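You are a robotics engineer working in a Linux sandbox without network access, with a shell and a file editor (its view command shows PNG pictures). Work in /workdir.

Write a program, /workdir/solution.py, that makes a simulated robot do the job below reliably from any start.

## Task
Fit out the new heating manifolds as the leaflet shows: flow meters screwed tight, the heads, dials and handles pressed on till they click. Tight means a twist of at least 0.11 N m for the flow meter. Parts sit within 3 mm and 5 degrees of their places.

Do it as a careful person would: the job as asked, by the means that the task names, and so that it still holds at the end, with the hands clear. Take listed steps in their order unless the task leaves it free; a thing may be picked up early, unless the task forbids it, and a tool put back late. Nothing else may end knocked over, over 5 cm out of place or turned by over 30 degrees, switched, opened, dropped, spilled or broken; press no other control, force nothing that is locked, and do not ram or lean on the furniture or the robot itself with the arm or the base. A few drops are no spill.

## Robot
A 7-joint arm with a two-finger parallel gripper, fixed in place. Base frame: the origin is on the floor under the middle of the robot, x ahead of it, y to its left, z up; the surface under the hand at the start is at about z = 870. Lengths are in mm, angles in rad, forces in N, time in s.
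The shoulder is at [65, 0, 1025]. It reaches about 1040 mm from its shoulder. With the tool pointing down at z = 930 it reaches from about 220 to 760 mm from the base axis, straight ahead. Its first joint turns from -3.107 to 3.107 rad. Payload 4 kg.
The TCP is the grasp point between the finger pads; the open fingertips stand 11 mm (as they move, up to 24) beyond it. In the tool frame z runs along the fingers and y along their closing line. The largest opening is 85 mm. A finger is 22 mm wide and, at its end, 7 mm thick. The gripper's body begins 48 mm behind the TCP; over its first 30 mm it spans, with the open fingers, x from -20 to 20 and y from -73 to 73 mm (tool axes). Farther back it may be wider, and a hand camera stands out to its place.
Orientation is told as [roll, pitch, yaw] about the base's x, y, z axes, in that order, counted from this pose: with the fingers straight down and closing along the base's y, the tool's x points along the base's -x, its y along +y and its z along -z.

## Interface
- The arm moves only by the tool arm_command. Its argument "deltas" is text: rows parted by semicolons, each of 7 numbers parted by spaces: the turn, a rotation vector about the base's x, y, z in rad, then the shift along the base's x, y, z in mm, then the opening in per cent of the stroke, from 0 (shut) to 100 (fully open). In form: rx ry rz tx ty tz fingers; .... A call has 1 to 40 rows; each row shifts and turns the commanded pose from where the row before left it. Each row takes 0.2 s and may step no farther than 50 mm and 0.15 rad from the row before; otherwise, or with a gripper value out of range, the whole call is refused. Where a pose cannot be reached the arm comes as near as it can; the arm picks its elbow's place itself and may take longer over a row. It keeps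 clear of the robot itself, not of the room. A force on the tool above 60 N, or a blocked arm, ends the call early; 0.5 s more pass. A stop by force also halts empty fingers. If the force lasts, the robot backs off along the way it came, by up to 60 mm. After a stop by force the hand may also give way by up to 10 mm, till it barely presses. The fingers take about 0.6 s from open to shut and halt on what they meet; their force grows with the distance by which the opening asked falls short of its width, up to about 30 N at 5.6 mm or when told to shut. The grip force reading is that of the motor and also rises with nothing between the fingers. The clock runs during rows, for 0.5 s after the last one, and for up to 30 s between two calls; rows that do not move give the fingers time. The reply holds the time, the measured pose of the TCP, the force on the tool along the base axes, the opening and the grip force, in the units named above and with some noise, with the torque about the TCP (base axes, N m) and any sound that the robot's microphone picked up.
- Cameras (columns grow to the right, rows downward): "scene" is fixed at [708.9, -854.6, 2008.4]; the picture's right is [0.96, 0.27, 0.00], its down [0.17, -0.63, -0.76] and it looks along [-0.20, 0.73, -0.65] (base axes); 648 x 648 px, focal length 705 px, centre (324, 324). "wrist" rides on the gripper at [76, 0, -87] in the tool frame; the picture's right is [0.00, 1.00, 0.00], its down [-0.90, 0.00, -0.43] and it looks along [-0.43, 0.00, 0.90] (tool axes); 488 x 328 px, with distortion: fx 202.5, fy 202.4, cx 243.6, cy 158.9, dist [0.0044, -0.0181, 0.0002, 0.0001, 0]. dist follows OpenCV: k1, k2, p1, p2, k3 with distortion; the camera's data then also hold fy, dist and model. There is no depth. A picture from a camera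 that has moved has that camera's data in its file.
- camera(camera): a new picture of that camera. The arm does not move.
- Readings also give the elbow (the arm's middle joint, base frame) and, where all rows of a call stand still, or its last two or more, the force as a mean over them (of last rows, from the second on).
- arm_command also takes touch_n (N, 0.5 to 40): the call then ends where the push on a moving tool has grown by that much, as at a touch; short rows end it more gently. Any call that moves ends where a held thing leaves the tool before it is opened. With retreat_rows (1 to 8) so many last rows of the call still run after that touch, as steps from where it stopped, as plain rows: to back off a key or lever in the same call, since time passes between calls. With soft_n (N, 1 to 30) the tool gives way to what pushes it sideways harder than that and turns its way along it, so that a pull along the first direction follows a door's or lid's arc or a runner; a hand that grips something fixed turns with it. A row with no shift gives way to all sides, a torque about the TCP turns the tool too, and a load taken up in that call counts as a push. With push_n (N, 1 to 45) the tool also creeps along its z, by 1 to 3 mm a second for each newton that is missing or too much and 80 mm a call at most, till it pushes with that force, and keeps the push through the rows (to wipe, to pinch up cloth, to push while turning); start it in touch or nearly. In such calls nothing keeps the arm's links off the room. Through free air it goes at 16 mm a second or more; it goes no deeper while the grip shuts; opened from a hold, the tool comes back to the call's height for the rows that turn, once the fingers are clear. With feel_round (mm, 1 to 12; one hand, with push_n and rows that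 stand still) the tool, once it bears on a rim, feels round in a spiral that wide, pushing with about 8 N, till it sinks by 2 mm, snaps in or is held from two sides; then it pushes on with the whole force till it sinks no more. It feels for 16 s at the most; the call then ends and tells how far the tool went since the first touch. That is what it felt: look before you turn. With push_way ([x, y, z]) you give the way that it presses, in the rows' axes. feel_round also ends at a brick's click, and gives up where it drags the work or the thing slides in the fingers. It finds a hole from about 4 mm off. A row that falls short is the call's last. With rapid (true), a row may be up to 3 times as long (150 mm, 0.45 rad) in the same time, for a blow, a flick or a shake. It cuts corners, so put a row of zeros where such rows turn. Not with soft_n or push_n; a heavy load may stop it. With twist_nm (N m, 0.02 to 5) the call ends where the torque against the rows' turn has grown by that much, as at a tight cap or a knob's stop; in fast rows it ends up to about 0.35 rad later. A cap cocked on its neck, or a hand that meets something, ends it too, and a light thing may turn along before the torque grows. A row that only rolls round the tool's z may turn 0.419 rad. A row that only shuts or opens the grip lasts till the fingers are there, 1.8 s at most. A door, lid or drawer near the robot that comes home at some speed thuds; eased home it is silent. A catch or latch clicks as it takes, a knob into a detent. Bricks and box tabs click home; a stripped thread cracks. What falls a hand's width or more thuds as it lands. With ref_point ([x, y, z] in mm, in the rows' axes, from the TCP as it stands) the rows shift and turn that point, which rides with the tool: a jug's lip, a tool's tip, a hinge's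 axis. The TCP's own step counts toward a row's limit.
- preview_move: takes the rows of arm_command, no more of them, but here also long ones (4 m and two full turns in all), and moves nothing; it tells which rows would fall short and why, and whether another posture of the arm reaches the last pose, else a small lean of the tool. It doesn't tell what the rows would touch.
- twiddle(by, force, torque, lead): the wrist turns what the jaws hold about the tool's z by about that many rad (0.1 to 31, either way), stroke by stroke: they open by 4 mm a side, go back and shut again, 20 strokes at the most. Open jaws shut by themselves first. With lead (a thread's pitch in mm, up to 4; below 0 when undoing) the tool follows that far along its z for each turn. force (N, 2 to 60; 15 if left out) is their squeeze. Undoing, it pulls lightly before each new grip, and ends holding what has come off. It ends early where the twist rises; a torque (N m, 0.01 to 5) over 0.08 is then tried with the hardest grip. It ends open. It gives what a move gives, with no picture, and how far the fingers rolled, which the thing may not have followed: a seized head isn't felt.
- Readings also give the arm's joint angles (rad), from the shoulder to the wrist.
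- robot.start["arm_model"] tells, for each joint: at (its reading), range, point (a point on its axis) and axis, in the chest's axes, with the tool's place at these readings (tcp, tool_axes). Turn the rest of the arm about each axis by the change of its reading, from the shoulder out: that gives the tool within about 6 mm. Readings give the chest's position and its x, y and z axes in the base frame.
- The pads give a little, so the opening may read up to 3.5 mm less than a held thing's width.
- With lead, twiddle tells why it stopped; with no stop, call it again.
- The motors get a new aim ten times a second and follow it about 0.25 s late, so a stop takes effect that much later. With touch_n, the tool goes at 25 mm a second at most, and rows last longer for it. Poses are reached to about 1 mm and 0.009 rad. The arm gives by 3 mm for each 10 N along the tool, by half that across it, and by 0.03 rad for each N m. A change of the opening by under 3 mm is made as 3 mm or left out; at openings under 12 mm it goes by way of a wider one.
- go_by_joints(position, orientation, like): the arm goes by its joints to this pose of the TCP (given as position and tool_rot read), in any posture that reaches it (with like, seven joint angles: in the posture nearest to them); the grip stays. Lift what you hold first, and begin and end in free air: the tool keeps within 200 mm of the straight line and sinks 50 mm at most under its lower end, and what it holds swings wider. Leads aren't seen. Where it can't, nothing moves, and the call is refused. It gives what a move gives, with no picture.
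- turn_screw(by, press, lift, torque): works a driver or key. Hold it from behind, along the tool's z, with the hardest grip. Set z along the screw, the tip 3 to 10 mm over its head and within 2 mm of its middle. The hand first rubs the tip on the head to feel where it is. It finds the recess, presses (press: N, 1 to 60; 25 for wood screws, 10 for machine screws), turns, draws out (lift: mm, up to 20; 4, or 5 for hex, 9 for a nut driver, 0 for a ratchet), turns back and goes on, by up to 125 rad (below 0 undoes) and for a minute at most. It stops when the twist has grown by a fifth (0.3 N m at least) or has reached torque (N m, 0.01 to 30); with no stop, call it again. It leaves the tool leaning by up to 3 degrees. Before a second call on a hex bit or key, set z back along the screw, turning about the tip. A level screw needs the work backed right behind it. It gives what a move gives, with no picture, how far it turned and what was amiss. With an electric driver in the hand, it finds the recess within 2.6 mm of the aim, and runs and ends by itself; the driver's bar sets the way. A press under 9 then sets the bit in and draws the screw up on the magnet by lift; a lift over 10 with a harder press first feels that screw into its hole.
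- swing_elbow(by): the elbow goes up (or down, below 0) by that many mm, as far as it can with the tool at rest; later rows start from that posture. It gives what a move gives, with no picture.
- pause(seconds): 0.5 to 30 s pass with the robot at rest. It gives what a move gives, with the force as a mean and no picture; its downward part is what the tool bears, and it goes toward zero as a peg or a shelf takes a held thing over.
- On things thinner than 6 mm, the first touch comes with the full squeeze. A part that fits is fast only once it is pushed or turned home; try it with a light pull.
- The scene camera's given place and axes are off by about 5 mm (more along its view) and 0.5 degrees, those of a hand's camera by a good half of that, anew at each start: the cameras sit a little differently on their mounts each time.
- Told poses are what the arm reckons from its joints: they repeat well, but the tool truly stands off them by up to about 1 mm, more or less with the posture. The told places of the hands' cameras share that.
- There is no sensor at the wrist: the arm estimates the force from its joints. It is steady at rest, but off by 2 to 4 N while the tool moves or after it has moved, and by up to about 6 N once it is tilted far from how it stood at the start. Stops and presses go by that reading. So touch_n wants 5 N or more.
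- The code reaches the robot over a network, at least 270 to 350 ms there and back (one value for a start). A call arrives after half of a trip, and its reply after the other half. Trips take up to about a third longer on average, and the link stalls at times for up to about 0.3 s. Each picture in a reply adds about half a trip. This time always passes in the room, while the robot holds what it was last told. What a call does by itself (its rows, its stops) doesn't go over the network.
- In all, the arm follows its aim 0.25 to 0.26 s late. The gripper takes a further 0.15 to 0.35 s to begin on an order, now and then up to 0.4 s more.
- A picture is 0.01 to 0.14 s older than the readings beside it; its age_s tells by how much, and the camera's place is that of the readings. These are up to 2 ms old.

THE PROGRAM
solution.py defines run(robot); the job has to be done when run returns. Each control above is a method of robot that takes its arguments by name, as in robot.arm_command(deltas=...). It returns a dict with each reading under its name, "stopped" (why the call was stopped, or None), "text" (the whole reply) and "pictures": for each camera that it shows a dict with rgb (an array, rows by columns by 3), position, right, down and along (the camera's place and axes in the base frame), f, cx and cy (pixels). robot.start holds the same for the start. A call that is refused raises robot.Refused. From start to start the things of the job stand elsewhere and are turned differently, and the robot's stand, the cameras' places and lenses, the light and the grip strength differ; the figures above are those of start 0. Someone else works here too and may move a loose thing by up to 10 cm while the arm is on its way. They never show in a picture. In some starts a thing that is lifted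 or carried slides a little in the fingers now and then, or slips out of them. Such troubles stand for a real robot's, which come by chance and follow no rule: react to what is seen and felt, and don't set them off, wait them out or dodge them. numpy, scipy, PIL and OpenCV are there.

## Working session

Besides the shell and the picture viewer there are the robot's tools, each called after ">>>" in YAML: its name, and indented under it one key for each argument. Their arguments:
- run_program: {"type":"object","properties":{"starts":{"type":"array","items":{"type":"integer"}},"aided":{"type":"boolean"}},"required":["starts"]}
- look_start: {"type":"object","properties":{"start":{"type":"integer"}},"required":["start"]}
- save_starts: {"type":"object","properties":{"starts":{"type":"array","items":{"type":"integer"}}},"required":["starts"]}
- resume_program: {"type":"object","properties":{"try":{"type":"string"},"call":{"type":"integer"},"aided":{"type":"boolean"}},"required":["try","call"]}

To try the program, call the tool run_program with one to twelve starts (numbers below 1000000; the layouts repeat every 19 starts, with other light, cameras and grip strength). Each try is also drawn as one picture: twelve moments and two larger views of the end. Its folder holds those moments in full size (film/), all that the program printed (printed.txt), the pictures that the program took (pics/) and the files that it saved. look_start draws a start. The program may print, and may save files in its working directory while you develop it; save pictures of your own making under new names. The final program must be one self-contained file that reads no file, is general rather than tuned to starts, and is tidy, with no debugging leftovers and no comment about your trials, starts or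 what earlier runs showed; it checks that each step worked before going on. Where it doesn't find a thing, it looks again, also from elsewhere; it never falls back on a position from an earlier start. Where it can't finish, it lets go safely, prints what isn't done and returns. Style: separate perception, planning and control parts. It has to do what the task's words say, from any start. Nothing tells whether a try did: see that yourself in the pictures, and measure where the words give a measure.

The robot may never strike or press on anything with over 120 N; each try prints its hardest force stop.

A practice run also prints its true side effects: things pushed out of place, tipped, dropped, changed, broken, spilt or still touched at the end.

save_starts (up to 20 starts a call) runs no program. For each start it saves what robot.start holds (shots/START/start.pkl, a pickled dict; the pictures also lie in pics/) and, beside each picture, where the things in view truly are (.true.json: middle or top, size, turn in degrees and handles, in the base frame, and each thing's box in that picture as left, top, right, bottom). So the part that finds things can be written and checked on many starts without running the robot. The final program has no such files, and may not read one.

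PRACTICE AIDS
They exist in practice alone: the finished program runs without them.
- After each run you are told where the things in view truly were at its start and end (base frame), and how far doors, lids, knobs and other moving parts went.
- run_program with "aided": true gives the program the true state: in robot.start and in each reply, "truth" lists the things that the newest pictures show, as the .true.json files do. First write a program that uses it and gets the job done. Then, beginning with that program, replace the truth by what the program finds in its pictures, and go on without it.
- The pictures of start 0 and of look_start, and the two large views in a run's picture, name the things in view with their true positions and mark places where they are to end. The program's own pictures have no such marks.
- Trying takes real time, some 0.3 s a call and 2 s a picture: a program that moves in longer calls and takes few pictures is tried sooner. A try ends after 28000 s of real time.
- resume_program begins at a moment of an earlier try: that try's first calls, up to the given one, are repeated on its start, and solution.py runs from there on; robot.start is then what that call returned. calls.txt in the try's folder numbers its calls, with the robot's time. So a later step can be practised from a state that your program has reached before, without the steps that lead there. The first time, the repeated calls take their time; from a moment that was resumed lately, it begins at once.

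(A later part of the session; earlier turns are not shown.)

```bash
cd /workdir/dev; cat src/b_models.py src/d_site.py
```

```text
# =============================================================================
# Models
# =============================================================================

# --- The manifolds. Their frame lies on the bench midway between the dial
# --- pockets; x points from the flow bar to the return bar, y to the ball valves.

BAR = 42.0
FLOW_PORTS = [np.array([-BAR, -58.0 - 50 * i, 76.0]) for i in range(4)]
RETURN_PORTS = [np.array([BAR, -83.0 - 50 * i, 74.0]) for i in range(4)]
POCKETS = {'red': np.array([-BAR, 0.0, 76.0]), 'blue': np.array([BAR, 0.0, 76.0])}
SPINDLES = {'red': np.array([-BAR, 65.0, 76.0]), 'blue': np.array([BAR, 65.0, 76.0])}
PLATE = box((-86, 86), (-305, 106), (0, 12), 'dark')


def manifold_solids():
    solids = [PLATE, box((-62, 62), (-42, -17), (12, 22), 'steel'),
              box((-62, 62), (-270, -245), (12, 22), 'steel')]
    for x in (-BAR, BAR):
        solids += [box((x - 16, x + 16), (-271, 26), (22, 54), 'steel'),
                   rod((x, -285, 38), (x, -271, 38), 31, 'brass'),
                   rod((x, 26, 38), (x, 41, 38), 35, 'brass'),
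                   rod((x, 41, 38), (x, 89, 38), 30, 'brass'),
                   rod((x, 89, 38), (x, 103, 38), 35, 'brass'),
                   post(18, 54, 76, 'brass', (x, 0)),
                   post(20, 50, 66, 'brass', (x, 65)),
                   box((x - 3, x + 3), (60, 70), (66, 76), 'steel')]
    for x, y, top in FLOW_PORTS + RETURN_PORTS:
        solids += [post(28, 54, top, 'brass', (x, y)),
                   rod((x - 41, y, 38), (x - 25, y, 38), 21, 'brass'),
                   rod((x - 25, y, 38), (x - 16, y, 38), 26, 'brass')]
    return solids + [post(34, 54, 62, 'steel', port[:2]) for port in RETURN_PORTS]


MANIFOLD = manifold_solids()

# --- The drilled block. Its frame lies on the bench under the first row of holes.

BLOCK = box((-83, 83), (-22, 156), (0, 26), 'wood')
HOLES = ([(np.array([x, y, 26.0]), 16.6) for y in (0, 60) for x in (-69, -23, 23, 69)]
         + [(np.array([x, 130, 26.0]), 8.6) for x in (-45, 45)])

# --- The bench. Its frame lies on the front edge, with x across the top.

BENCH_LEVEL = 870.0
BENCH_TOP = box((0, 900), (-2000, 2000), (-60, 0), 'wood')
BENCH_DEPTH = 376.0     # as far as the knobs of the drawers at its back
DRAWERS = box((BENCH_DEPTH + 33, 900), (-2000, 2000), (0, 900), 'any')
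KNOB_ROWS = [box((BENCH_DEPTH, BENCH_DEPTH + 35), (-2000, 2000), heights, 'any')
             for heights in ((15, 43), (97, 125), (179, 207), (260, 900))]

# --- The parts. A part's z runs up from the end that goes on the manifold.


@dataclass(frozen=True, eq=False)
class Waist:
    """A stretch of a part that the pads can take between them."""
    width: float
    low: float
    high: float
    across: tuple = (1, 0, 0)
    flat: float = 0.0       # the breadth of its faces; none where it is round
    cost: float = 0.0


@dataclass(frozen=True, eq=False)
class Kind:
    name: str
    solids: list
    signs: tuple            # the colours by which it is spotted
    middle: float           # the height of the middle of what shows most
    tilts: tuple            # the angles, in degrees, at which it can rest, the usual one first
    waists: tuple           # the first one is taken for fitting
    tips: float             # the height of the fingertips in that grip
    slant: float = 0.0      # how far that grip may slant
    shoulder: float = 0.0   # the length of the shank, if it has one
    proud: float = 0.0      # how far over its seat it rests before it is made fast
    rim: float = 14.0       # how far over its seat it is held up if it misses the way in

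    @cached_property
    def pivot(self):
        return Z * self.middle

    @cached_property
    def lying(self):
        """The tilt at which it lies on its side."""
        return next(tilt for tilt in self.tilts if 60 < tilt < 120)

    @cached_property
    def shank(self):
        """The diameter of the shank; infinite if it has none."""
        return 2 * self.solids[0].half[0] if self.shoulder else np.inf

    @cached_property
    def round(self):
        return self.solids[0].round

    @cached_property
    def hull(self):
        return np.vstack([solid.outline()[::2 if solid.round else 1] for solid in self.solids])

    @cached_property
    def skin(self):
        return np.vstack([solid.skin(5.0) for solid in self.solids])

    @cached_property
    def patches(self):
        """Middles, normals times areas, and colour numbers of patches of the painted surface."""
        tiles = []
        for solid in self.solids:
            points, normals = solid.patches(6.0)
            bare = clearance(self.solids, points + 0.05 * unit(normals)) > 0
            if solid.colour in PAINTS:
                tiles.append((points[bare], normals[bare], [PAINTS.index(solid.colour)] * bare.sum()))
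        points, normals, paints = map(np.concatenate, zip(*tiles))
        return points, normals, paints.astype(int)


PAINTS = ('red', 'blue', 'white', 'brass')

INSERT = Kind('valve insert',
              [post(15.5, 0, 14.5, 'brass').rounded(1.2, 0), post(22, 14.5, 30.7, 'brass').rounded(1, 1.6),
               post(4, 30.7, 36, 'steel')],
              signs=('brass',), middle=20, tilts=(0, 79), waists=(Waist(22, 15, 30),),
              tips=17.5, slant=0.55, shoulder=14.5)
HEAD = Kind('valve head',
            [post(40.2, 0, 6.2, 'white').rounded(1.8, 0), post(40.2, 6.2, 10.7, 'blue'),
             post(40.2, 10.7, 50.2, 'white').rounded(0, 5.5), post(15.7, 50.2, 53, 'blue'),
             post(30, -0.1, 1, 'dark')],
            signs=('white',), middle=25, tilts=(90, 0, 170), waists=(Waist(40, 1, 47),), tips=20,
            proud=4.5, rim=20)
METER = Kind('flow meter',
             [post(15, 0, 13, 'brass').rounded(2, 0), post(27, 13, 31.6, 'red').rounded(0.5, 2.7),
              post(17.3, 31.6, 66, 'white').rounded(0, 3.1)],
             signs=('red',), middle=24, tilts=(98.5, 0, 180),
             waists=(Waist(27, 13, 31), Waist(17, 33, 63, cost=0.8)),
             tips=22, shoulder=13, proud=4.4, rim=10.5)
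DIALS = {colour: Kind(f'{colour} dial',
                      [post(7.3, 0, 16.2, 'brass'), post(40, 16.2, 32, colour).rounded(0.5, 2.6),
                       post(34.8, 32, 32.3, 'white')],
                      signs=(colour, 'white'), middle=24, tilts=(0, 46, 90, 180),
                      waists=(Waist(40, 16, 32), Waist(7.5, 0, 15, cost=2.0)),
                      tips=19, shoulder=16, proud=4.8, rim=13)
         for colour in ('blue', 'red')}
HANDLES = {colour: Kind(f'{colour} handle',
                        [box((-11, 11), (-8, 8), (0, 16), colour).rounded(1.8, 1.8),
                         box((-27, 27), (-3.2, 3.2), (11.8, 28), colour).rounded(3.2, 3.2)],
                        signs=(colour,), middle=16, tilts=(90, 0, 180),
                        waists=(Waist(16, 0, 16, (0, 1, 0), flat=20), Waist(54, 12, 28, flat=6),
                                Waist(22, 0, 11, flat=14)),
                        tips=4, proud=5, rim=10)
           for colour in ('blue', 'red')}
STOCK = {INSERT: 4, HEAD: 4, METER: 4, **dict.fromkeys([*DIALS.values(), *HANDLES.values()], 1)}


@dataclass(eq=False)
class Part:
    kind: Kind
    pose: np.ndarray
    merit: float = 0.0
    fitted: bool = False
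    setbacks: int = 0
    shunned: list = field(default_factory=list)     # poses of the tool in which a grip failed

    @property
    def solids(self):
        return moved(self.kind.solids, self.pose)

    @property
    def middle(self):
        return apply(self.pose, self.kind.pivot)

    @property
    def tilt(self):
        return angle_between(self.pose[:3, 2], Z)


@dataclass(eq=False)
class Seat:
    """A place on the manifolds. `base` is the seat that has to be filled before it."""
    kind: Kind
    pose: np.ndarray
    base: 'Seat' = None
    part: Part = None

    @property
    def vacant(self):
        return self.part is None and (self.base is None or self.base.part is not None)

    @property
    def perch(self):
        return shifted(self.pose, Z * self.kind.proud)


def seats_on(manifold):
    """All seats, in the order of the leaflet."""
    inserts = [Seat(INSERT, manifold @ pose(port - Z * INSERT.shoulder)) for port in RETURN_PORTS]
    heads = [Seat(HEAD, manifold @ pose(port - Z * 6), base) for port, base in zip(RETURN_PORTS, inserts)]
    meters = [Seat(METER, manifold @ pose(port - Z * 12)) for port in FLOW_PORTS]
    dials = [Seat(kind, manifold @ pose(POCKETS[colour] - Z * kind.shoulder))
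             for colour, kind in DIALS.items()]
    handles = [Seat(kind, manifold @ pose(SPINDLES[colour] - Z * 10) @ turn(Z, np.pi / 2))
               for colour, kind in HANDLES.items()]
    return inserts + heads + meters + dials + handles


# --- The hand, in the tool frame.

STROKE = 85.0
PAD_WIDTH, PAD_LENGTH = 22.0, 37.5
CAMERA_MOUNT = pose((76, 0, -87), frame((-0.43, 0, 0.903), Y))


def fingertip(opening):
    """How far the fingertips stand beyond the TCP at this opening."""
    return np.sqrt(57.5 ** 2 - (opening / 2 - 5.7) ** 2) - 33.0


def link(a, b, width, depth):
    """A bar of the finger linkage between two joints given as (y, z)."""
    a, b = np.array([0, *a], float), np.array([0, *b], float)
    half = np.array([depth, width, norm(b - a) + 0.7 * width]) / 2
    return Solid(pose((a + b) / 2, frame(b - a, X)), half)


def finger_solids(opening):
    """Pads first, then what carries them."""
    face, tip = opening / 2, fingertip(opening)
    knuckle = (62.0, -70 - 0.22 * opening)
    pad = [box((-11, 11), (face, face + 7.5), (tip - PAD_LENGTH, tip)),
           box((-7.5, 7.5), (face + 7.5, face + 13), (tip - PAD_LENGTH, tip - 6))]
    linkage = [box((-14, 14), (face + 1, face + 15), (tip - 51, tip - PAD_LENGTH)),
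               link((face + 8, tip - 46), (face + 25.7, tip - 52), 13, 28),
               link((face + 25.7, tip - 51), knuckle, 14, 28),
               link((13, -77.5), (face + 7.5, tip - 45), 12, 39)]
    other = turn(Z, np.pi)
    return pad + moved(pad, other), linkage + moved(linkage, other)


HAND_BODY = [box((-16, 16), (-19, 19), (-70, -50)),
             box((-20, 20), (-62, 62), (-100, -66)),
             post(77, -250, -103),
             box((-57, -33), (-18, 18), (-123, -85)),
             Solid(CAMERA_MOUNT @ pose((0, 0, -12)), np.array([16.0, 14, 13])),
             link((0, 0), (0, 38), 12, 10).moved(pose((34, 0, -124), frame((0.91, 0, 0.42), Y))),
             box((30, 79), (-52, 52), (-177, -146))]


def hand_solids(opening):
    pads, linkage = finger_solids(opening)
    return pads + linkage + HAND_BODY


@lru_cache(maxsize=None)
def hand_points(opening, coarse=False):
    """Points on the hand at an opening in whole mm, and the berth that each should be given."""
    spacings = (14, 30, 35) if coarse else (4, 7.5, 16)
    groups = [np.vstack([solid.skin(spacing) for solid in solids])
              for solids, spacing in zip((*finger_solids(opening), HAND_BODY), spacings)]
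    return np.vstack(groups), np.repeat((0.0, 1.0, 6.0), [len(group) for group in groups])


# =============================================================================
# Perception: the manifolds, the block and the bench
# =============================================================================

def manifold_landmarks():
    """Layers of (colour, height, spots): each spot is (x, y, weight) in the manifold frame."""
    brass = [(x, y, 1) for x, y, _ in FLOW_PORTS + RETURN_PORTS]
    brass += [(x, y - 25, -0.5) for x, y, _ in FLOW_PORTS + RETURN_PORTS]
    valves = [(x, y, 1) for x in (-BAR, BAR) for y in (35, 55, 75, 95, -278)]
    valves += [(x - 30, y, 0.7) for x, y, _ in FLOW_PORTS]
    valves += [(x, y, -0.7) for x in (-90, 0, 90) for y in (35, 65, 95)]
    valves += [(x, y, -0.7) for x in (-BAR, BAR) for y in (-30, 125, -305)]
    plate = [(x, y, 0.3) for x in (-75, 0, 75) for y in range(-290, 100, 25)]
    plate += [(x, y, -0.3) for x in (-110, 115) for y in range(-290, 100, 25)]
    plate += [(x, y, -0.3) for x in range(-75, 76, 25) for y in (-325, 125)]
    return [('brass', 70, brass), ('brass', 42, valves), ('dark', 12, plate)]


def search_layers(views, layers, middle, span, yaws, cell):
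    """Slides a flat pattern over the bench. Returns (score, pose) for each yaw, best first."""
    margin = int(max(norm(np.array(spots)[:, :2]).max() for _, _, spots in layers) / cell) + 2
    half = int(span / cell)
    offsets = np.arange(-half - margin, half + margin + 1) * cell
    grid = np.stack(np.meshgrid(offsets + middle[0], offsets + middle[1]), -1)
    maps = []
    for colour, height, _ in layers:
        points = np.dstack([grid, np.full(grid.shape[:2], BENCH_LEVEL + height)])
        maps.append(cv2.GaussianBlur(mosaic(views, colour, points)[0], (0, 0), 7 / cell))
    results = []
    for yaw in yaws:
        score, spin = 0, turn(Z, yaw)[:2, :2]
        for image, (_, _, spots) in zip(maps, layers):
            for x, y, weight in spots:
                column, row = np.round(spin @ (x, y) / cell).astype(int) + margin
                score = score + weight * image[row:row + 2 * half + 1, column:column + 2 * half + 1]
        row, column = np.unravel_index(score.argmax(), score.shape)
        place = grid[row + margin, column + margin]
        results.append((score[row, column], pose((*place, BENCH_LEVEL)) @ turn(Z, yaw)))
    return sorted(results, key=lambda result: -result[0])


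def spot_manifold(views):
    """Rough poses of the manifolds anywhere within reach, the likeliest first."""
    found = search_layers(views, manifold_landmarks(), (100, 0), 900, circle(90), 6)
    kept = []
    for score, T in found:
        if all(norm(T[:3, 3] - other[:3, 3]) > 60 or T[:3, 0] @ other[:3, 0] < 0.9
               for _, other in kept):
            kept.append((score, T))
    return kept[:4]


def block_landmarks():
    holes = [(x, y, 1) for (x, y, _), _ in HOLES]
    blanks = [(x, y, -0.3) for x in (-46, 0, 46) for y in (0, 30, 60, 95)]
    blanks += [(x, y, -0.3) for x in (-69, -23, 23, 69) for y in (30, 95)]
    face = [(x, y, 0.3) for x, y, _ in blanks]
    return [('hollow', 26, holes + blanks), ('wood', 26, face)]


# A ring is a centre, the picture layer that shows it, and bands of (from, to, weight) in radius.
PORT_BANDS = ((5.5, 8.3, -1.0), (9.3, 13.5, 1.6), (14.5, 17.0, -0.6))
POCKET_BANDS = ((1.0, 4.2, -1.0), (5.0, 8.7, 1.6), (9.5, 12.0, -0.6))
MANIFOLD_RINGS = ([(port, 'gleam', PORT_BANDS) for port in FLOW_PORTS + RETURN_PORTS]
                  + [(pocket, 'gleam', POCKET_BANDS) for pocket in POCKETS.values()])
BLOCK_RINGS = [(hole, 'light', ((bore / 2 - 2.5, bore / 2, -1.0), (bore / 2, bore / 2 + 2.5, 1.0)))
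               for hole, bore in HOLES]


def find_ring(view, centre, layer, bands, reach):
    """Where a level ring shows within `reach` of a point: (point, strength), or None."""
    cell, outer = 0.4, bands[-1][1]
    slope = angle_between(view.eye - centre, Z)
    rim = view.project(centre + heading(circle(12)) * outer)
    if slope > 0.9 or view.scale(centre) < 0.55 or view.read(view.open_sight, rim).min() < 1:
        return None
    size, margin = int(outer / cell) + 1, int(reach / cell) + 1
    steps = np.arange(-size - margin, size + margin + 1) * cell
    grid = np.dstack([*np.meshgrid(steps, steps), np.zeros((len(steps),) * 2)])
    patch = view.read(view.layer(layer), view.project(centre + grid))
    radius = norm(grid[margin:-margin, margin:-margin])
    kernel = 0
    for low, high, weight in bands:
        band = ramp(radius, low - cell, low + cell) * ramp(radius, high + cell, high - cell)
        kernel = kernel + weight * band / band.sum()
    match = cv2.matchTemplate(patch, kernel.astype(np.float32), cv2.TM_CCORR)
    row, column = np.unravel_index(match.argmax(), match.shape)
    if not (0 < row < 2 * margin and 0 < column < 2 * margin):
        return None
    offset = [column + peak(*match[row, column - 1:column + 2]) - margin,
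              row + peak(*match[row - 1:row + 2, column]) - margin, 0]
    return centre + np.array(offset) * cell, match[row, column]


def calibrate(views, places, ring_sets):
    """Fits the places of things with rings on them, and the seat of the hand's camera.

    Returns the places, the camera's correction and how many rings each thing agrees with.
    """
    def unpack(x):
        moves = [nudged(T, np.r_[step[:3], 0, 0, step[3] / 200])
                 for T, step in zip(places, x[6:].reshape(-1, 4))]
        return moves, pose(x[:3], rotation_by(x[3:6] / 200))

    def misses(x):
        moves, correction = unpack(x)
        return np.concatenate([
            (view.project(apply(moves[k], centres), view.told @ correction) - pixels) * trust
            for view, k, centres, pixels, trust in sightings])

    def residuals(x):
        return np.r_[misses(x).ravel(), x[:6] / 20, x[8::4] / 3]

    x = np.zeros(6 + 4 * len(places))
    for reach, spread in ((11, 2.0), (5, 0.7), (2.5, 0.4)):
        moves, correction = unpack(x)
        sightings = []
        for view, (k, rings) in itertools.product(views, enumerate(ring_sets)):
            view.correct(correction)
            found = [(ring[0], find_ring(view, apply(moves[k], ring[0]), *ring[1:], reach))
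                     for ring in rings]
            found = [(centre, view.project(hit[0])) for centre, hit in found if hit and hit[1] > 0.3]
            if found:
                trust = 1.0 if rings[0][1] == 'light' else 0.6
                sightings.append((view, k, *map(np.array, zip(*found)), trust))
        if not sightings:
            return places, np.eye(4), [0] * len(places)
        x = least_squares(residuals, x, loss='cauchy', f_scale=spread).x
    moves, correction = unpack(x)
    for view in views:
        view.correct(correction)
    owners = np.concatenate([[k] * len(centres) for _, k, centres, _, _ in sightings])
    return moves, correction, np.bincount(owners[norm(misses(x)) < 0.7], minlength=len(places))


def find_bench(views, manifold):
    """The bench's frame, from its front edge, which runs roughly along the manifolds."""
    edge = [(side * x, y, side) for x in (3, 8) for side in (-1, 1) for y in range(-600, 601, 20)]
    yaws = yaw_of(manifold) + np.linspace(-0.06, 0.06, 25)
    middle = apply(manifold, PLATE.pose[:3, 3])
    bench = search_layers(views, [('wood', 0, edge)], middle - 140 * manifold[:3, 0], 50, yaws, 2)[0][1]
    return bench @ pose(apply(inverse(bench), middle) * Y)


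def bench_grid(bench, cell):
    """Points all over the stretch of the bench that the arm can reach."""
    x, y = np.meshgrid(np.arange(0, BENCH_DEPTH + 20, cell), np.arange(-740, 741, cell))
    return apply(bench, np.dstack([x, y, 0 * x]))


def find_clutter(views, site):
    """Posts that stand for foreign things. A dark patch too wide for a tool is taken for a mat."""
    cell = 4.0
    grid = bench_grid(site.bench, cell)
    dark = np.uint8(mosaic(views, 'dark', grid)[0] > 0.42)
    for operation, size in ((cv2.MORPH_CLOSE, 13), (cv2.MORPH_OPEN, 9)):
        dark = cv2.morphologyEx(dark, operation, cv2.getStructuringElement(cv2.MORPH_ELLIPSE, (size, size)))
    labels, count = ndimage.label(dark)
    posts = []
    for patch in (grid[labels == label] for label in range(1, count + 1)):
        middle = patch.mean(0)
        if 2200 < len(patch) * cell ** 2 < 12000 and clearance(site.fixtures(), middle, 200.0) > 150:
            width = 2 * norm(patch - middle).max()
            posts.append(post(width, BENCH_LEVEL, BENCH_LEVEL + 75, 'any', middle[:2]))
    return posts


def find_bare(views, site):
    """Spots on the bench with nothing but wood, or loose parts, round them."""
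    cell = 10.0
    grid = bench_grid(site.bench, cell)
    bare = (mosaic(views, 'wood', grid)[0] > 0.5) | (clearance(site.part_solids(), grid) < 30)
    bare = ndimage.uniform_filter(bare.astype(float), 11, mode='constant') > 0.85
    return grid[::2, 7::2][bare[::2, 7::2]]


class Site:
    """Where everything on the bench is, as far as it is known."""

    def __init__(self):
        self.manifold = self.bench = self.block = None
        self.clutter = []
        self.parts, self.seats = [], []
        self.bare = np.zeros((0, 3))

    def place(self, manifold):
        """Notes where the manifolds are; until it is measured, the bench is guessed from that."""
        self.manifold, self.seats = manifold, seats_on(manifold)
        self.bench = manifold @ pose(PLATE.pose[:3, 3] * Y - 130 * X)

    @property
    def loose(self):
        return [part for part in self.parts if not part.fitted]

    def wanted(self):
        """The kinds of which some are still to be fitted."""
        return [kind for kind, count in STOCK.items()
                if sum(part.fitted and part.kind is kind for part in self.parts) < count]

    def missing(self):
        """The kinds of which some are not accounted for."""
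        return [kind for kind, count in STOCK.items()
                if sum(part.kind is kind for part in self.parts) < count]

    def fill(self, seat, part):
        seat.part, part.pose, part.fitted = part, seat.pose, True

    def vacate(self, seat):
        seat.part.fitted = False
        seat.part = None

    def furniture(self):
        return moved([BENCH_TOP, DRAWERS] + KNOB_ROWS, self.bench)

    def fixtures(self):
        block = [] if self.block is None else [BLOCK.moved(self.block)]
        return moved(MANIFOLD, self.manifold) + block + self.clutter

    def part_solids(self, without=()):
        return [solid for part in self.parts if part not in without for solid in part.solids]

    def obstacles(self, without=()):
        return self.furniture() + self.fixtures() + self.part_solids(without)

    def scenery(self, without=()):
        """What a camera sees; the rows of knobs are mostly gaps, so they hide nothing."""
        return moved([BENCH_TOP, DRAWERS], self.bench) + self.fixtures() + self.part_solids(without)

    def skyline(self):
        """Few and plain solids that cover everything."""
        top = max([80.0] + [apply(part.pose, part.kind.hull)[:, 2].max() - BENCH_LEVEL
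                            for part in self.parts if part.fitted])
        return (moved([BENCH_TOP, box((BENCH_DEPTH, 900), (-2000, 2000), (0, 900)),
                       box((-20, 900), (-2000, 2000), (0, 80))], self.bench)
                + [box((-66, 66), (-262, 96), (0, top)).moved(self.manifold)])

    def floor(self, points):
        """The height of the bench, the plate or the block under each point."""
        level = np.full(points.shape[:-1], BENCH_LEVEL)
        for slab in (PLATE.moved(self.manifold), BLOCK.moved(self.block)):
            local = np.abs(slab.local(points))
            over = (local[..., 0] < slab.half[0]) & (local[..., 1] < slab.half[1])
            level = np.where(over, slab.pose[2, 3] + slab.half[2], level)
        return level

    def rest(self, kind, spots, yaws, tilt):
        """Poses in which a part rests at this tilt with its middle over these spots."""
        leaning = turn(X, tilt) @ pose(-kind.pivot)
        height = self.floor(spots) - apply(leaning, kind.hull)[:, 2].min()
        return pose(spots * (1, 1, 0) + Z * height[..., None]) @ turn(Z, yaws) @ leaning

    def holes(self, kind):
        """Poses in which a part stands in a hole of the block, each with the play it has there."""
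        return [(self.block @ pose(hole - Z * kind.shoulder), bore - kind.shank)
                for hole, bore in HOLES if bore > kind.shank]

    def stands(self, kind):
        """Poses in which a part stands in a hole, or loosely on a seat."""
        perches = [seat.perch for seat in self.seats if seat.kind is kind and seat.vacant]
        return [stand for stand, _ in self.holes(kind)] + perches

    def standing(self, part):
        return part.tilt < 0.25 and any(norm((part.pose - T)[:3, 3]) < 7 for T in self.stands(part.kind))
```

```bash
cd /workdir/dev; cat src/e_parts.py src/c_view.py
```

```text
# =============================================================================
# Perception: the parts
# =============================================================================

LOOKALIKES = {'red': ('red', 'any'), 'white': ('white', 'steel', 'any'),
              'blue': ('blue', 'any'), 'brass': ('brass', 'any')}


class Evidence:
    """What a picture says for or against each paint, apart from what known things explain."""

    def __init__(self, view, known):
        self.view = view
        self.votes = (2 * np.moveaxis(view.paints, -1, 0) - 1).astype(np.float16)
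        white = PAINTS.index('white')
        self.votes[white] = np.maximum(self.votes[white], LOOKS['shade'](*view.tints()) - 1)
        self.depth = np.where(view.open_sight > 0, np.float32(np.inf), np.float32(0))
        self.explain(known, 'any')

    def explain(self, solids, elsewhere=''):
        depth, number = self.view.render(solids)
        self.depth = np.minimum(self.depth, depth)
        colours = [solid.colour for solid in solids] + [elsewhere]
        for votes, paint in zip(self.votes, PAINTS):
            alike = np.uint8([colour in LOOKALIKES[paint] for colour in colours])[number]
            alike = cv2.dilate(alike, np.ones((3, 3), np.uint8)) > 0
            votes[alike] = np.minimum(votes[alike], 0)

    def cells(self, pixels):
        columns, rows = np.moveaxis(np.rint(pixels).astype(int), -1, 0)
        return np.clip(rows, 0, self.depth.shape[0] - 1), np.clip(columns, 0, self.depth.shape[1] - 1)

    def depth_at(self, pixels):
        return self.depth[self.cells(pixels)]

    def sample(self, points, paints):
        """The votes at these points, and whether the points are in sight."""
        rows, columns = self.cells(self.view.project(points))
        in_sight = self.depth[rows, columns] > norm(points - self.view.eye) - 2
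        return self.votes[paints, rows, columns].astype(float), in_sight

    def worth(self, point):
        """How much this picture counts for what lies round a point."""
        pixel = self.view.project(point)
        inside = np.all((pixel > -10) & (pixel < np.add(self.view.lens.size[::-1], 10)))
        return inside * min(self.view.scale(point), 1.2) ** 2 * unit(self.view.eye - point)[2]


def weigh(kind, poses, evidence):
    """For each pose: the area that the pictures bear out, the area in sight and the whole area.

    `evidence` holds pairs of a weight and a picture's evidence. What a part hides of
    itself is allowed for only where a single pose is weighed.
    """
    points, normals, paints = kind.patches
    places = apply(poses, points)
    sums = 0
    for weight, picture in evidence:
        toward = unit(apply(inverse(poses), picture.view.eye) - kind.pivot)
        areas = weight * np.maximum(toward @ normals.T, 0)
        if len(poses) == 1:
            areas *= ~hidden(kind.solids, apply(inverse(poses[0]), picture.view.eye), points)
        votes, in_sight = picture.sample(places, paints)
        sums = sums + np.stack([areas * in_sight * votes, areas * in_sight, areas]).sum(-1)
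    return sums


def best_pictures(evidence, point, count=4):
    """The pictures that show a place best, with weights that add up to one."""
    around = point + np.vstack([heading(circle(6)) * 14, Z * 8])
    worths = np.array([picture.worth(point) * picture.sample(around, 0)[1].mean()
                       for picture in evidence])
    order = [i for i in np.argsort(-worths)[:count] if worths[i] > max(0.05, 0.15 * worths.max())]
    return [(worths[i] / worths[order].sum(), evidence[i]) for i in order]


def buried(kind, poses, solids):
    """For each pose, the share of the part that would be inside these solids."""
    return np.mean(clearance(solids, apply(poses, kind.skin[::5]), 1.0) < -2.5, -1)


def guess_poses(kinds, seed, pictures, site):
    """The likeliest kinds and rough poses of a part near a seed."""
    random = np.random.default_rng(0)
    fixtures = [solid for solid in site.fixtures() if solid.distance(seed) < 50]

    def rank(kind, tilt, states):
        poses = site.rest(kind, seed + states * (1, 1, 0), states[:, 2], np.radians(tilt))
        gain, seen, _ = weigh(kind, poses, pictures)
        gain -= 0.05 * seen * (tilt != kind.tilts[0]) + 800 * buried(kind, poses, fixtures)
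        order = np.argsort(-gain)
        return gain[order[0]], kind, poses[order[0]], tilt, states[order]

    guesses = []
    for kind in kinds:
        size = max(solid.half[0] for solid in kind.solids)
        for tilt in kind.tilts:
            plain = kind.round and tilt % 180 == 0
            rings = ((0.3, 6), (0.6, 12), (0.9, 12)) if plain else ((0.55, 6),)
            offsets = np.vstack([np.zeros(3)] + [heading(circle(n)) * r * size for r, n in rings])
            guesses.append(rank(kind, tilt, np.vstack([offsets + Z * yaw
                                                       for yaw in circle(1 if plain else 12)])))
    for spread in (1.0, 0.8, 0.6, 0.4, 0.25):
        best = max(guess[0] for guess in guesses)
        guesses = [guess for guess in guesses if guess[0] >= best - spread * (0.6 * abs(best) + 100)]
        for i, (_, kind, _, tilt, states) in enumerate(guesses):
            elite = states[:int(6 * spread) + 1]
            noise = random.normal(size=(36, 3)) * spread * (4.5, 4.5, 0.2)
            guesses[i] = rank(kind, tilt, np.vstack([elite, elite[np.arange(36) % len(elite)] + noise]))
    guesses = [guess[:3] for guess in guesses]
    guesses += [(weigh(kind, T[None], pictures)[0, 0], kind, T) for kind in kinds
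                for T in site.stands(kind) if norm((T[:3, 3] - seed)[:2]) < 30]
    guesses.sort(key=lambda guess: -guess[0])
    return [(kind, T) for gain, kind, T in guesses[:3] if gain > max(0.55 * guesses[0][0], 10)]


def seeds(evidence, site):
    """Places on the bench with paint that nothing known explains, as (paints, point)."""
    cell = 4.0
    grid = bench_grid(site.bench, cell)
    grid[..., 2] = site.floor(grid) + 20
    total, count = 0, 0.05
    for picture in evidence:
        votes, in_sight = picture.sample(grid, np.arange(len(PAINTS))[:, None, None])
        weight = in_sight * picture.view.scale(grid) ** 2 * unit(picture.view.eye - grid)[..., 2] ** 4
        total, count = total + weight * np.maximum(votes, 0), count + weight
    shares = ndimage.gaussian_filter(total / count, (0, 6 / cell, 6 / cell))
    nearby = ndimage.maximum_filter(shares, (1, 9, 9)) > 0.12
    shares[PAINTS.index('brass')] *= 0.45
    share = shares.max(0)
    peaks = np.argwhere((share == ndimage.maximum_filter(share, 5)) & (share > 0.1))
    for row, column in sorted(peaks, key=lambda cell: -share[tuple(cell)]):
        yield set(itertools.compress(PAINTS, nearby[:, row, column])), grid[row, column]


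def trace_edges(kind, T, picture, reach):
    """Searches a picture for the edges of a part within `reach` pixels of where they should be.

    Returns points in the part's frame, the normals in the picture, where along them
    the edges are, how clear each is (0 to 1), and which way along them is outward.
    """
    view, solids = picture.view, moved(kind.solids, T)
    spacing = max(1.5, 2.0 / view.scale(T[:3, 3]))
    points, tangents, insets = map(np.vstack, zip(*[solid.edges(view.eye, spacing) for solid in solids]))
    pixels = view.project(points)
    normals = unit(view.project(points + 0.1 * tangents) - pixels)[:, ::-1] * (1, -1)
    distances = norm(points - view.eye)
    keep = cast(solids, view.eye, unit(points - view.eye))[0] > distances - 0.3
    for side in (-2, 2):
        keep &= picture.depth_at(pixels + side * normals) > distances - 4
    paints = np.array([PAINTS.index(s.colour) if s.colour in PAINTS else -1 for s in solids] + [-1])
    before, after = (paints[cast(solids, view.eye, view.rays(pixels + side * normals))[1]]
                     for side in (-0.5, 0.5))
    keep &= before != after
    points, normals, before, after = (a[keep] for a in (points + insets, normals, before, after))
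    pixels = view.project(points)

    steps = np.arange(-reach - 2, reach + 2.1, 0.5)
    lines = pixels[:, None] + steps[:, None] * normals[:, None]
    rgb, shares = view.read(view.smooth, lines), view.read(view.paints, lines)
    shares = np.concatenate([shares, np.zeros_like(shares[..., :1])], -1)
    each = np.arange(len(points))
    fall = shares[each, :, before] - shares[each, :, after]
    fall = (fall[:, :-6] + fall[:, 1:-5] - fall[:, 5:-1] - fall[:, 6:]) / 2
    change = norm(rgb[:, 4:-2] - rgb[:, 2:-4]) / (norm(rgb[:, 3:-3]) + 30)
    steps = steps[3:-3]
    response = change * np.clip(fall + 0.1, 0, 0.7) * np.exp(-0.7 * (steps / reach) ** 2)
    best = response[:, 1:-1].argmax(1) + 1
    found = steps[best] + 0.5 * peak(*(change[each, best + i] for i in (-1, 0, 1)))
    return (apply(inverse(T), points), normals, np.sum(pixels * normals, 1) + found,
            ramp(response[each, best], 0.005, 0.04), 1.0 * (after < 0) - (before < 0))


def fit_outline(kind, T, pictures, leeway, axes=np.eye(3), reaches=(4, 3, 2, 1.5)):
    """Fits a part's pose to its edges. Returns the pose and the share of edges that agree.

    `leeway` is how far the pose may be off, along and about the given axes. A seventh
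    unknown is by how many pixels blur and glare make the part look swollen.
    """
    stiffness = block_diag(axes, axes, 1).T / np.r_[leeway, 0.25][:, None]
    prior = stiffness.T @ stiffness
    probes = np.vstack([np.zeros(6), np.diag([0.1] * 3 + [0.003] * 3)])
    step, agreed = np.zeros(7), 0.0
    for reach in reaches:
        poses = nudged(T, step[:6] + probes, kind.pivot)
        traces = []
        for picture in pictures:
            points, normals, places, *rest = trace_edges(kind, poses[0], picture, reach)
            traces.append((places - np.sum(picture.view.project(apply(poses, points)) * normals, -1), *rest))
        misses, clearness, outward = map(np.hstack, zip(*traces))
        if len(clearness) < 12:
            return T, 0.0
        slopes = np.vstack([(misses[0] - misses[1:]) / np.diag(probes[1:])[:, None], outward]).T
        miss, change = misses[0] - step[6] * outward, np.zeros(7)
        for _ in range(5):
            left = miss - slopes @ change
            weighted = slopes.T * 0.5 * clearness / (1 + (left / (0.35 * reach)) ** 2)
            change = np.linalg.solve(weighted @ slopes + prior, weighted @ miss - prior @ step)
        step += change
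        agreed = np.mean(clearness * (np.abs(left) < 1))
    return nudged(T, step[:6], kind.pivot), agreed


def fit_resting(kind, T, evidence, site):
    """Refines the pose of a part that rests on something. Also tells how many edges agree."""
    pictures = [picture for _, picture in best_pictures(evidence, apply(T, kind.pivot))]
    if not pictures:
        return T, 0.0
    rise, lean = (2.5, 0.07) if len(pictures) > 1 else (1.0, 0.03)
    T, agreed = fit_outline(kind, T, pictures, (8, 8, rise, lean, lean, 0.3))
    middle = apply(T, kind.pivot)
    tilt = min(np.radians(kind.tilts), key=lambda tilt: abs(tilt - angle_between(T[:3, 2], Z)))
    level = np.cross(Z, T[:3, 2])
    yaw = np.arctan2(level[1], level[0]) if kind.round and norm(level) > 0.3 else yaw_of(T)
    props = [solid for solid in site.fixtures() if solid.distance(middle) < 45]
    propped = clearance(props, apply(T, kind.hull) + 4 * Z, 10.0).min() < 3.5
    for plain in [*site.stands(kind), site.rest(kind, middle, yaw, tilt)]:
        if norm(apply(plain, kind.pivot) - middle) < 7 and angle_between(plain[:3, 2], T[:3, 2]) < 0.22:
            plain, plainly = fit_outline(kind, plain, pictures, (8, 8, 0.15, 0.002, 0.002, 0.3),
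                                         reaches=(3, 2, 1.5))
            if plainly > (0.9 if propped else 0.8) * agreed:
                return plain, plainly
    return T, agreed


def appraise(part, evidence):
    """The area that the pictures bear out, its share of what is in sight, and the share in sight."""
    pictures = best_pictures(evidence, part.middle)
    if not pictures:
        return 0.0, 0.0, 0.0
    gain, seen, whole = weigh(part.kind, part.pose[None], pictures)[:, 0]
    return gain, gain / (seen + 0.05 * whole), seen / whole


def convincing(merit, share):
    """Whether edges and paint together show that a part is there."""
    return merit > 0.36 and share > min(0.05, 0.55 - merit)


def spot_parts(evidence, site, hints=()):
    """Parts that show in the pictures and are not known yet. Hints are parts seen there before."""
    found = []
    perched = [Part(seat.kind, seat.perch) for seat in site.seats if seat.vacant]
    hints = [*hints, *[part for part in perched if appraise(part, evidence)[1] > 0.3]]
    for paints, seed in [*seeds(evidence, site), *[(set(hint.kind.signs), hint.middle) for hint in hints]]:
        pictures = best_pictures(evidence, seed)
        taken = [solid for part in found for solid in part.solids]
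        kinds = [kind for kind in site.wanted() if paints & set(kind.signs)]
        if not pictures or not kinds or clearance(taken, seed) < 6:
            continue
        guesses = guess_poses(kinds, seed, pictures, site)
        guesses += [(hint.kind, hint.pose) for hint in hints
                    if hint.kind in kinds and clearance(hint.solids, seed) < 10]
        options = []
        for kind, T in guesses:
            part = Part(kind, *fit_resting(kind, T, evidence, site))
            gain, share, in_sight = appraise(part, evidence)
            possible = site.standing(part) or (buried(kind, part.pose, site.fixtures()) < 0.08
                                               and buried(kind, part.pose, site.part_solids() + taken) < 0.2)
            if convincing(part.merit, share) and in_sight > 0.3 and possible:
                options.append(((gain + 20) * part.merit ** 2, part))
        if options:
            found.append(max(options, key=lambda option: option[0])[1])
            for picture in evidence:
                picture.explain(found[-1].solids)
    return found


def review(views, site):
    """Brings the loose parts of the site in line with new pictures."""
    loose = site.loose
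    evidence = [Evidence(view, site.scenery(loose)) for view in views]
    doubted = []
    for part in loose:
        others = site.part_solids([part])
        clear = [picture for picture in evidence if picture.worth(part.middle) > 0.1
                 and hidden(others, picture.view.eye, apply(part.pose, part.kind.hull)).mean() < 0.3]
        if clear:
            _, share, in_sight = appraise(part, clear)
            close = max(picture.worth(part.middle) for picture in clear) > 0.5
            if in_sight > 0.6 and (close or share < -0.2):
                doubted.append(part)
    site.parts = [part for part in site.parts if part not in doubted]
    for picture in evidence:
        picture.explain([solid for part in site.loose for solid in part.solids])
    for part in spot_parts(evidence, site, doubted):
        same = [old for old in doubted if old.kind is part.kind and norm(old.middle - part.middle) < 25]
        if same:
            same[0].pose, same[0].merit, part = part.pose, part.merit, same[0]
            doubted.remove(part)
        site.parts.append(part)


def track(part, views, site):
    """A part's pose refined in new pictures: None if it is not there, unchanged if it is hidden."""
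    kind, evidence = part.kind, [Evidence(view, site.scenery([part])) for view in views]
    if appraise(part, evidence[-1:])[2] < 0.3:
        return part.pose
    for chosen in (evidence[-1:], evidence):
        seen = Part(kind, *fit_resting(kind, part.pose, chosen, site))
        if not convincing(seen.merit + 0.06, appraise(seen, chosen)[1]) or norm(seen.middle - part.middle) > 6:
            return None
    swing = np.cross(part.pose[:3, 2], seen.pose[:3, 2]) if kind.round else turn_between(part.pose, seen.pose)
    return nudged(part.pose, np.r_[seen.middle - part.middle, swing], kind.pivot)


def fit_in_hand(kind, T, view, site):
    """The pose of a held part, and its merit. The given one stands unless the part has plainly moved."""
    picture, axes = Evidence(view, site.scenery()), view.tool[:3, :3]
    unmoved = fit_outline(kind, T, [picture], (1, 0.4, 0.8, 0.01, 0.03, 0.01), axes, (3, 2, 1.5))[1]
    slides = np.arange(-10, 11, 2.0)
    steps = np.array([np.r_[axes @ (x, 0, z), axes[:, 1] * angle] for x in slides for z in slides
                      for angle in np.arange(-0.75, 0.76, 0.15)])
    poses = nudged(T, steps, kind.pivot)
    gains, _, wholes = weigh(kind, poses, [(1.0, picture)])
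    guess = poses[np.argmax(gains / wholes - norm(steps * (1, 1, 1, 20, 20, 20)) / 150)]
    fits = [fit_outline(kind, start, [picture], (3, 0.5, 3, 0.02, 0.1, 0.02), axes, (5, 3, 2, 1.5))
            for start in (T, guess)]
    seen, merit = max(fits, key=lambda fit: fit[1])
    return (seen, merit) if merit > max(unmoved + 0.15, 0.45) else (T, unmoved)


def seat_check(seat, views, site):
    """How well the pictures show a part on its seat, and how far over the seat it seems to be."""
    kind, others = seat.kind, [other.part for other in (seat, seat.base) if other]
    evidence = [Evidence(view, site.scenery(others)) for view in views]
    pictures = [picture for _, picture in best_pictures(evidence, apply(seat.pose, kind.pivot) + Z * 12)]
    if not pictures:
        return None
    fits = [fit_outline(kind, T, pictures, (0.4, 0.4, 3, 0.01, 0.01, 0.03), reaches=(3, 2, 1.5))
            for T in (seat.pose, seat.perch)]
    T, merit = max(fits, key=lambda fit: fit[1])
    return merit, (T - seat.pose)[2, 3], appraise(Part(kind, T), evidence)


# =============================================================================
# Perception: pictures
# =============================================================================

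def ramp(value, low, high):
    return np.clip((value - low) / (high - low), 0, 1)


def peak(before, at, after):
    """Where, from the middle one, the parabola through three values has its top."""
    return np.clip(0.5 * (after - before) / np.maximum(2 * at - before - after, 1e-9), -0.5, 0.5)


@dataclass(frozen=True)
class Lens:
    """Takes points in a camera's own frame to pixels, and pixels to rays."""
    focal: tuple
    centre: tuple
    distortion: tuple
    size: tuple

    def bend(self, flat):
        k1, k2, p1, p2, k3 = self.distortion
        x, y = flat[..., 0], flat[..., 1]
        r = np.minimum(x * x + y * y, 2.5)
        gain = 1 + r * (k1 + r * (k2 + r * k3))
        return np.stack([x * gain + 2 * p1 * x * y + p2 * (r + 2 * x * x),
                         y * gain + p1 * (r + 2 * y * y) + 2 * p2 * x * y], -1)

    def project(self, points):
        flat = points[..., :2] / np.maximum(points[..., 2:], 1.0)
        return self.bend(np.clip(flat, -4, 4)) * self.focal + self.centre

    def rays(self, pixels):
        seen = (np.asarray(pixels, float) - self.centre) / self.focal
        flat = seen.copy()
        for _ in range(5):
            flat += seen - self.bend(flat)
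        return unit(np.concatenate([flat, np.ones_like(flat[..., :1])], -1))


@lru_cache(maxsize=2)
def all_rays(lens):
    return lens.rays(np.dstack(np.meshgrid(*map(np.arange, lens.size[::-1]))))


# How much a pixel looks like a material (0 to 1), from its redness, yellowness and
# brightness against the wood. The last one serves to find holes.
LOOKS = {
    'red': lambda red, yellow, light: ramp(red - 0.5 * yellow, 0.3, 0.65),
    'blue': lambda red, yellow, light: ramp(-red - yellow, 0.58, 0.88),
    'white': lambda red, yellow, light: (
        ramp(-yellow - 0.5 * red, 0.08, 0.2) * ramp(-red - yellow, 0.75, 0.55) * ramp(red, 0.2, 0.05)
        * (ramp(light, -1.6, -1.1) + ramp(light, -0.9, -0.5)) / 2),
    'brass': lambda red, yellow, light: ramp(yellow, 0.18, 0.42) * ramp(red - 0.5 * yellow, 0.45, 0.2),
    'dark': lambda red, yellow, light: ramp(light, -0.5, -1.0) * ramp(yellow, 0.0, -0.15),
    'shade': lambda red, yellow, light: (
        ramp(light, -0.5, -0.9) * ramp(yellow, 0.0, -0.12) * ramp(red, 0.25, 0.1)
        * (0.6 + 0.4 * ramp(light, -1.9, -1.5))),
    'wood': lambda red, yellow, light: ramp(np.abs(yellow), 0.2, 0.1) * ramp(np.abs(red), 0.18, 0.1),
    'hollow': lambda red, yellow, light: ramp(
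        cv2.medianBlur(np.uint8(light * 50 + 180), 31) / np.float32(50) - 3.6 - light, 0.3, 0.9),
    'light': lambda red, yellow, light: np.maximum(light, -1.2)}


class View:
    """A picture with its camera. The tool's pose and the opening are given for the hand's camera."""

    def __init__(self, picture, tool=None, opening=None, correction=np.eye(4)):
        self.rgb = np.asarray(picture['rgb'])
        axes = np.array([picture['right'], picture['down'], picture['along']], float).T
        self.told = pose(picture['position'], Rotation.from_matrix(axes).as_matrix())
        self.lens = Lens((picture['f'], picture.get('fy', picture['f'])), (picture['cx'], picture['cy']),
                         tuple(picture.get('dist', np.zeros(5))), self.rgb.shape[:2])
        self.tool, self.opening = tool, opening
        self.layers = {}
        self.correct(correction)

    def correct(self, correction):
        """Allows for the way in which the camera really sits on its mount."""
        self.pose = self.told @ correction
        self.eye = self.pose[:3, 3]

    def project(self, points, camera=None):
        camera = self.pose if camera is None else camera
        return self.lens.project((points - camera[:3, 3]) @ camera[:3, :3])

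    def rays(self, pixels):
        return self.lens.rays(pixels) @ self.pose[:3, :3].T

    def scale(self, points):
        """Pixels per mm at these points."""
        return self.lens.focal[0] / np.maximum((points - self.eye) @ self.pose[:3, 2], 1.0)

    @staticmethod
    def read(image, pixels):
        """Interpolated values of an image; zero outside of it."""
        flat = pixels.reshape(-1, 2).astype(np.float32)
        padded = np.pad(flat, ((0, -len(flat) % 512 if len(flat) else 512), (0, 0)))
        values = cv2.remap(image, padded.reshape(-1, 512, 2), None, cv2.INTER_LINEAR)
        values = values.reshape((-1,) + image.shape[2:])[:len(flat)]
        return values.reshape(pixels.shape[:-1] + image.shape[2:])

    def render(self, solids):
        """For each pixel, the distance to and the number of the solid seen (-1 for none)."""
        size = self.lens.size
        depth, number = np.full(size, np.inf, np.float32), np.full(size, -1)
        for i, solid in enumerate(moved(solids, inverse(self.pose))):
            points = solid.outline()
            ahead = points[:, 2] > 5
            if ahead.any():
                pixels = self.lens.project(points) if ahead.all() else np.array([(0, 0), size[::-1]])
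                left, top = np.maximum(pixels.min(0) - 2, 0).astype(int)
                right, bottom = np.maximum(pixels.max(0) + 3, 0).astype(int)
                window = np.s_[top:bottom, left:right]
                entry = solid.entry(np.zeros(3), all_rays(self.lens)[window])
                number[window][entry < depth[window]] = i
                depth[window] = np.minimum(depth[window], entry)
        return depth, number

    @cached_property
    def hand(self):
        """The solids of the hand that can get into the picture."""
        if self.tool is None:
            return []
        pads, linkage = finger_solids(self.opening)
        return moved(pads + linkage + HAND_BODY[:2], self.tool)

    @cached_property
    def open_sight(self):
        """One where the hand leaves the view free."""
        sight = np.ones(self.lens.size, np.uint8)
        for solid in self.hand:
            hull = cv2.convexHull(np.round(self.project(solid.outline())).astype(np.int32))
            cv2.fillConvexPoly(sight, hull, 0)
        return cv2.erode(sight, np.ones((5, 5)), borderValue=0)

    @cached_property
    def smooth(self):
        return cv2.GaussianBlur(self.rgb.astype(np.float32), (0, 0), 0.6)

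    def tints(self):
        """Redness, yellowness and brightness as log ratios, counted from those of the wood."""
        red, green, blue = np.log(self.smooth + 4).transpose(2, 0, 1)
        tints = np.stack([red - green, green - blue, red])
        wood = (np.abs(tints[0] - 0.28) < 0.2) & (np.abs(tints[1] - 0.38) < 0.22) & (red > 4)
        usual = np.median(tints[:, wood], 1) if wood.mean() > 0.03 else np.array([0.2, 0.3, 4.9])
        return tints - usual.astype(np.float32)[:, None, None]

    def layer(self, name):
        if name not in self.layers:
            if name == 'gleam':
                layer = np.log(np.clip(self.smooth[..., 0] - self.smooth[..., 2], 15, 110))
            else:
                layer = LOOKS[name](*self.tints())
            self.layers[name] = layer.astype(np.float32)
        return self.layers[name]

    @cached_property
    def paints(self):
        tints = self.tints()
        shares = {paint: LOOKS[paint](*tints) for paint in PAINTS}
        shares['white'] = np.maximum(shares['white'], ramp(self.smooth.min(-1), 200, 225))
        return np.dstack(list(shares.values())).astype(np.float32)


def mosaic(views, name, points):
    """The mean of a layer at points in space, and in how many pictures each point is."""
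    total, count = 0, 0.0
    for view in views:
        pixels = view.project(points)
        sight = view.read(view.open_sight, pixels)
        total, count = total + sight * view.read(view.layer(name), pixels), count + sight
    return (total / (count + 0.3)).astype(np.float32), count
```

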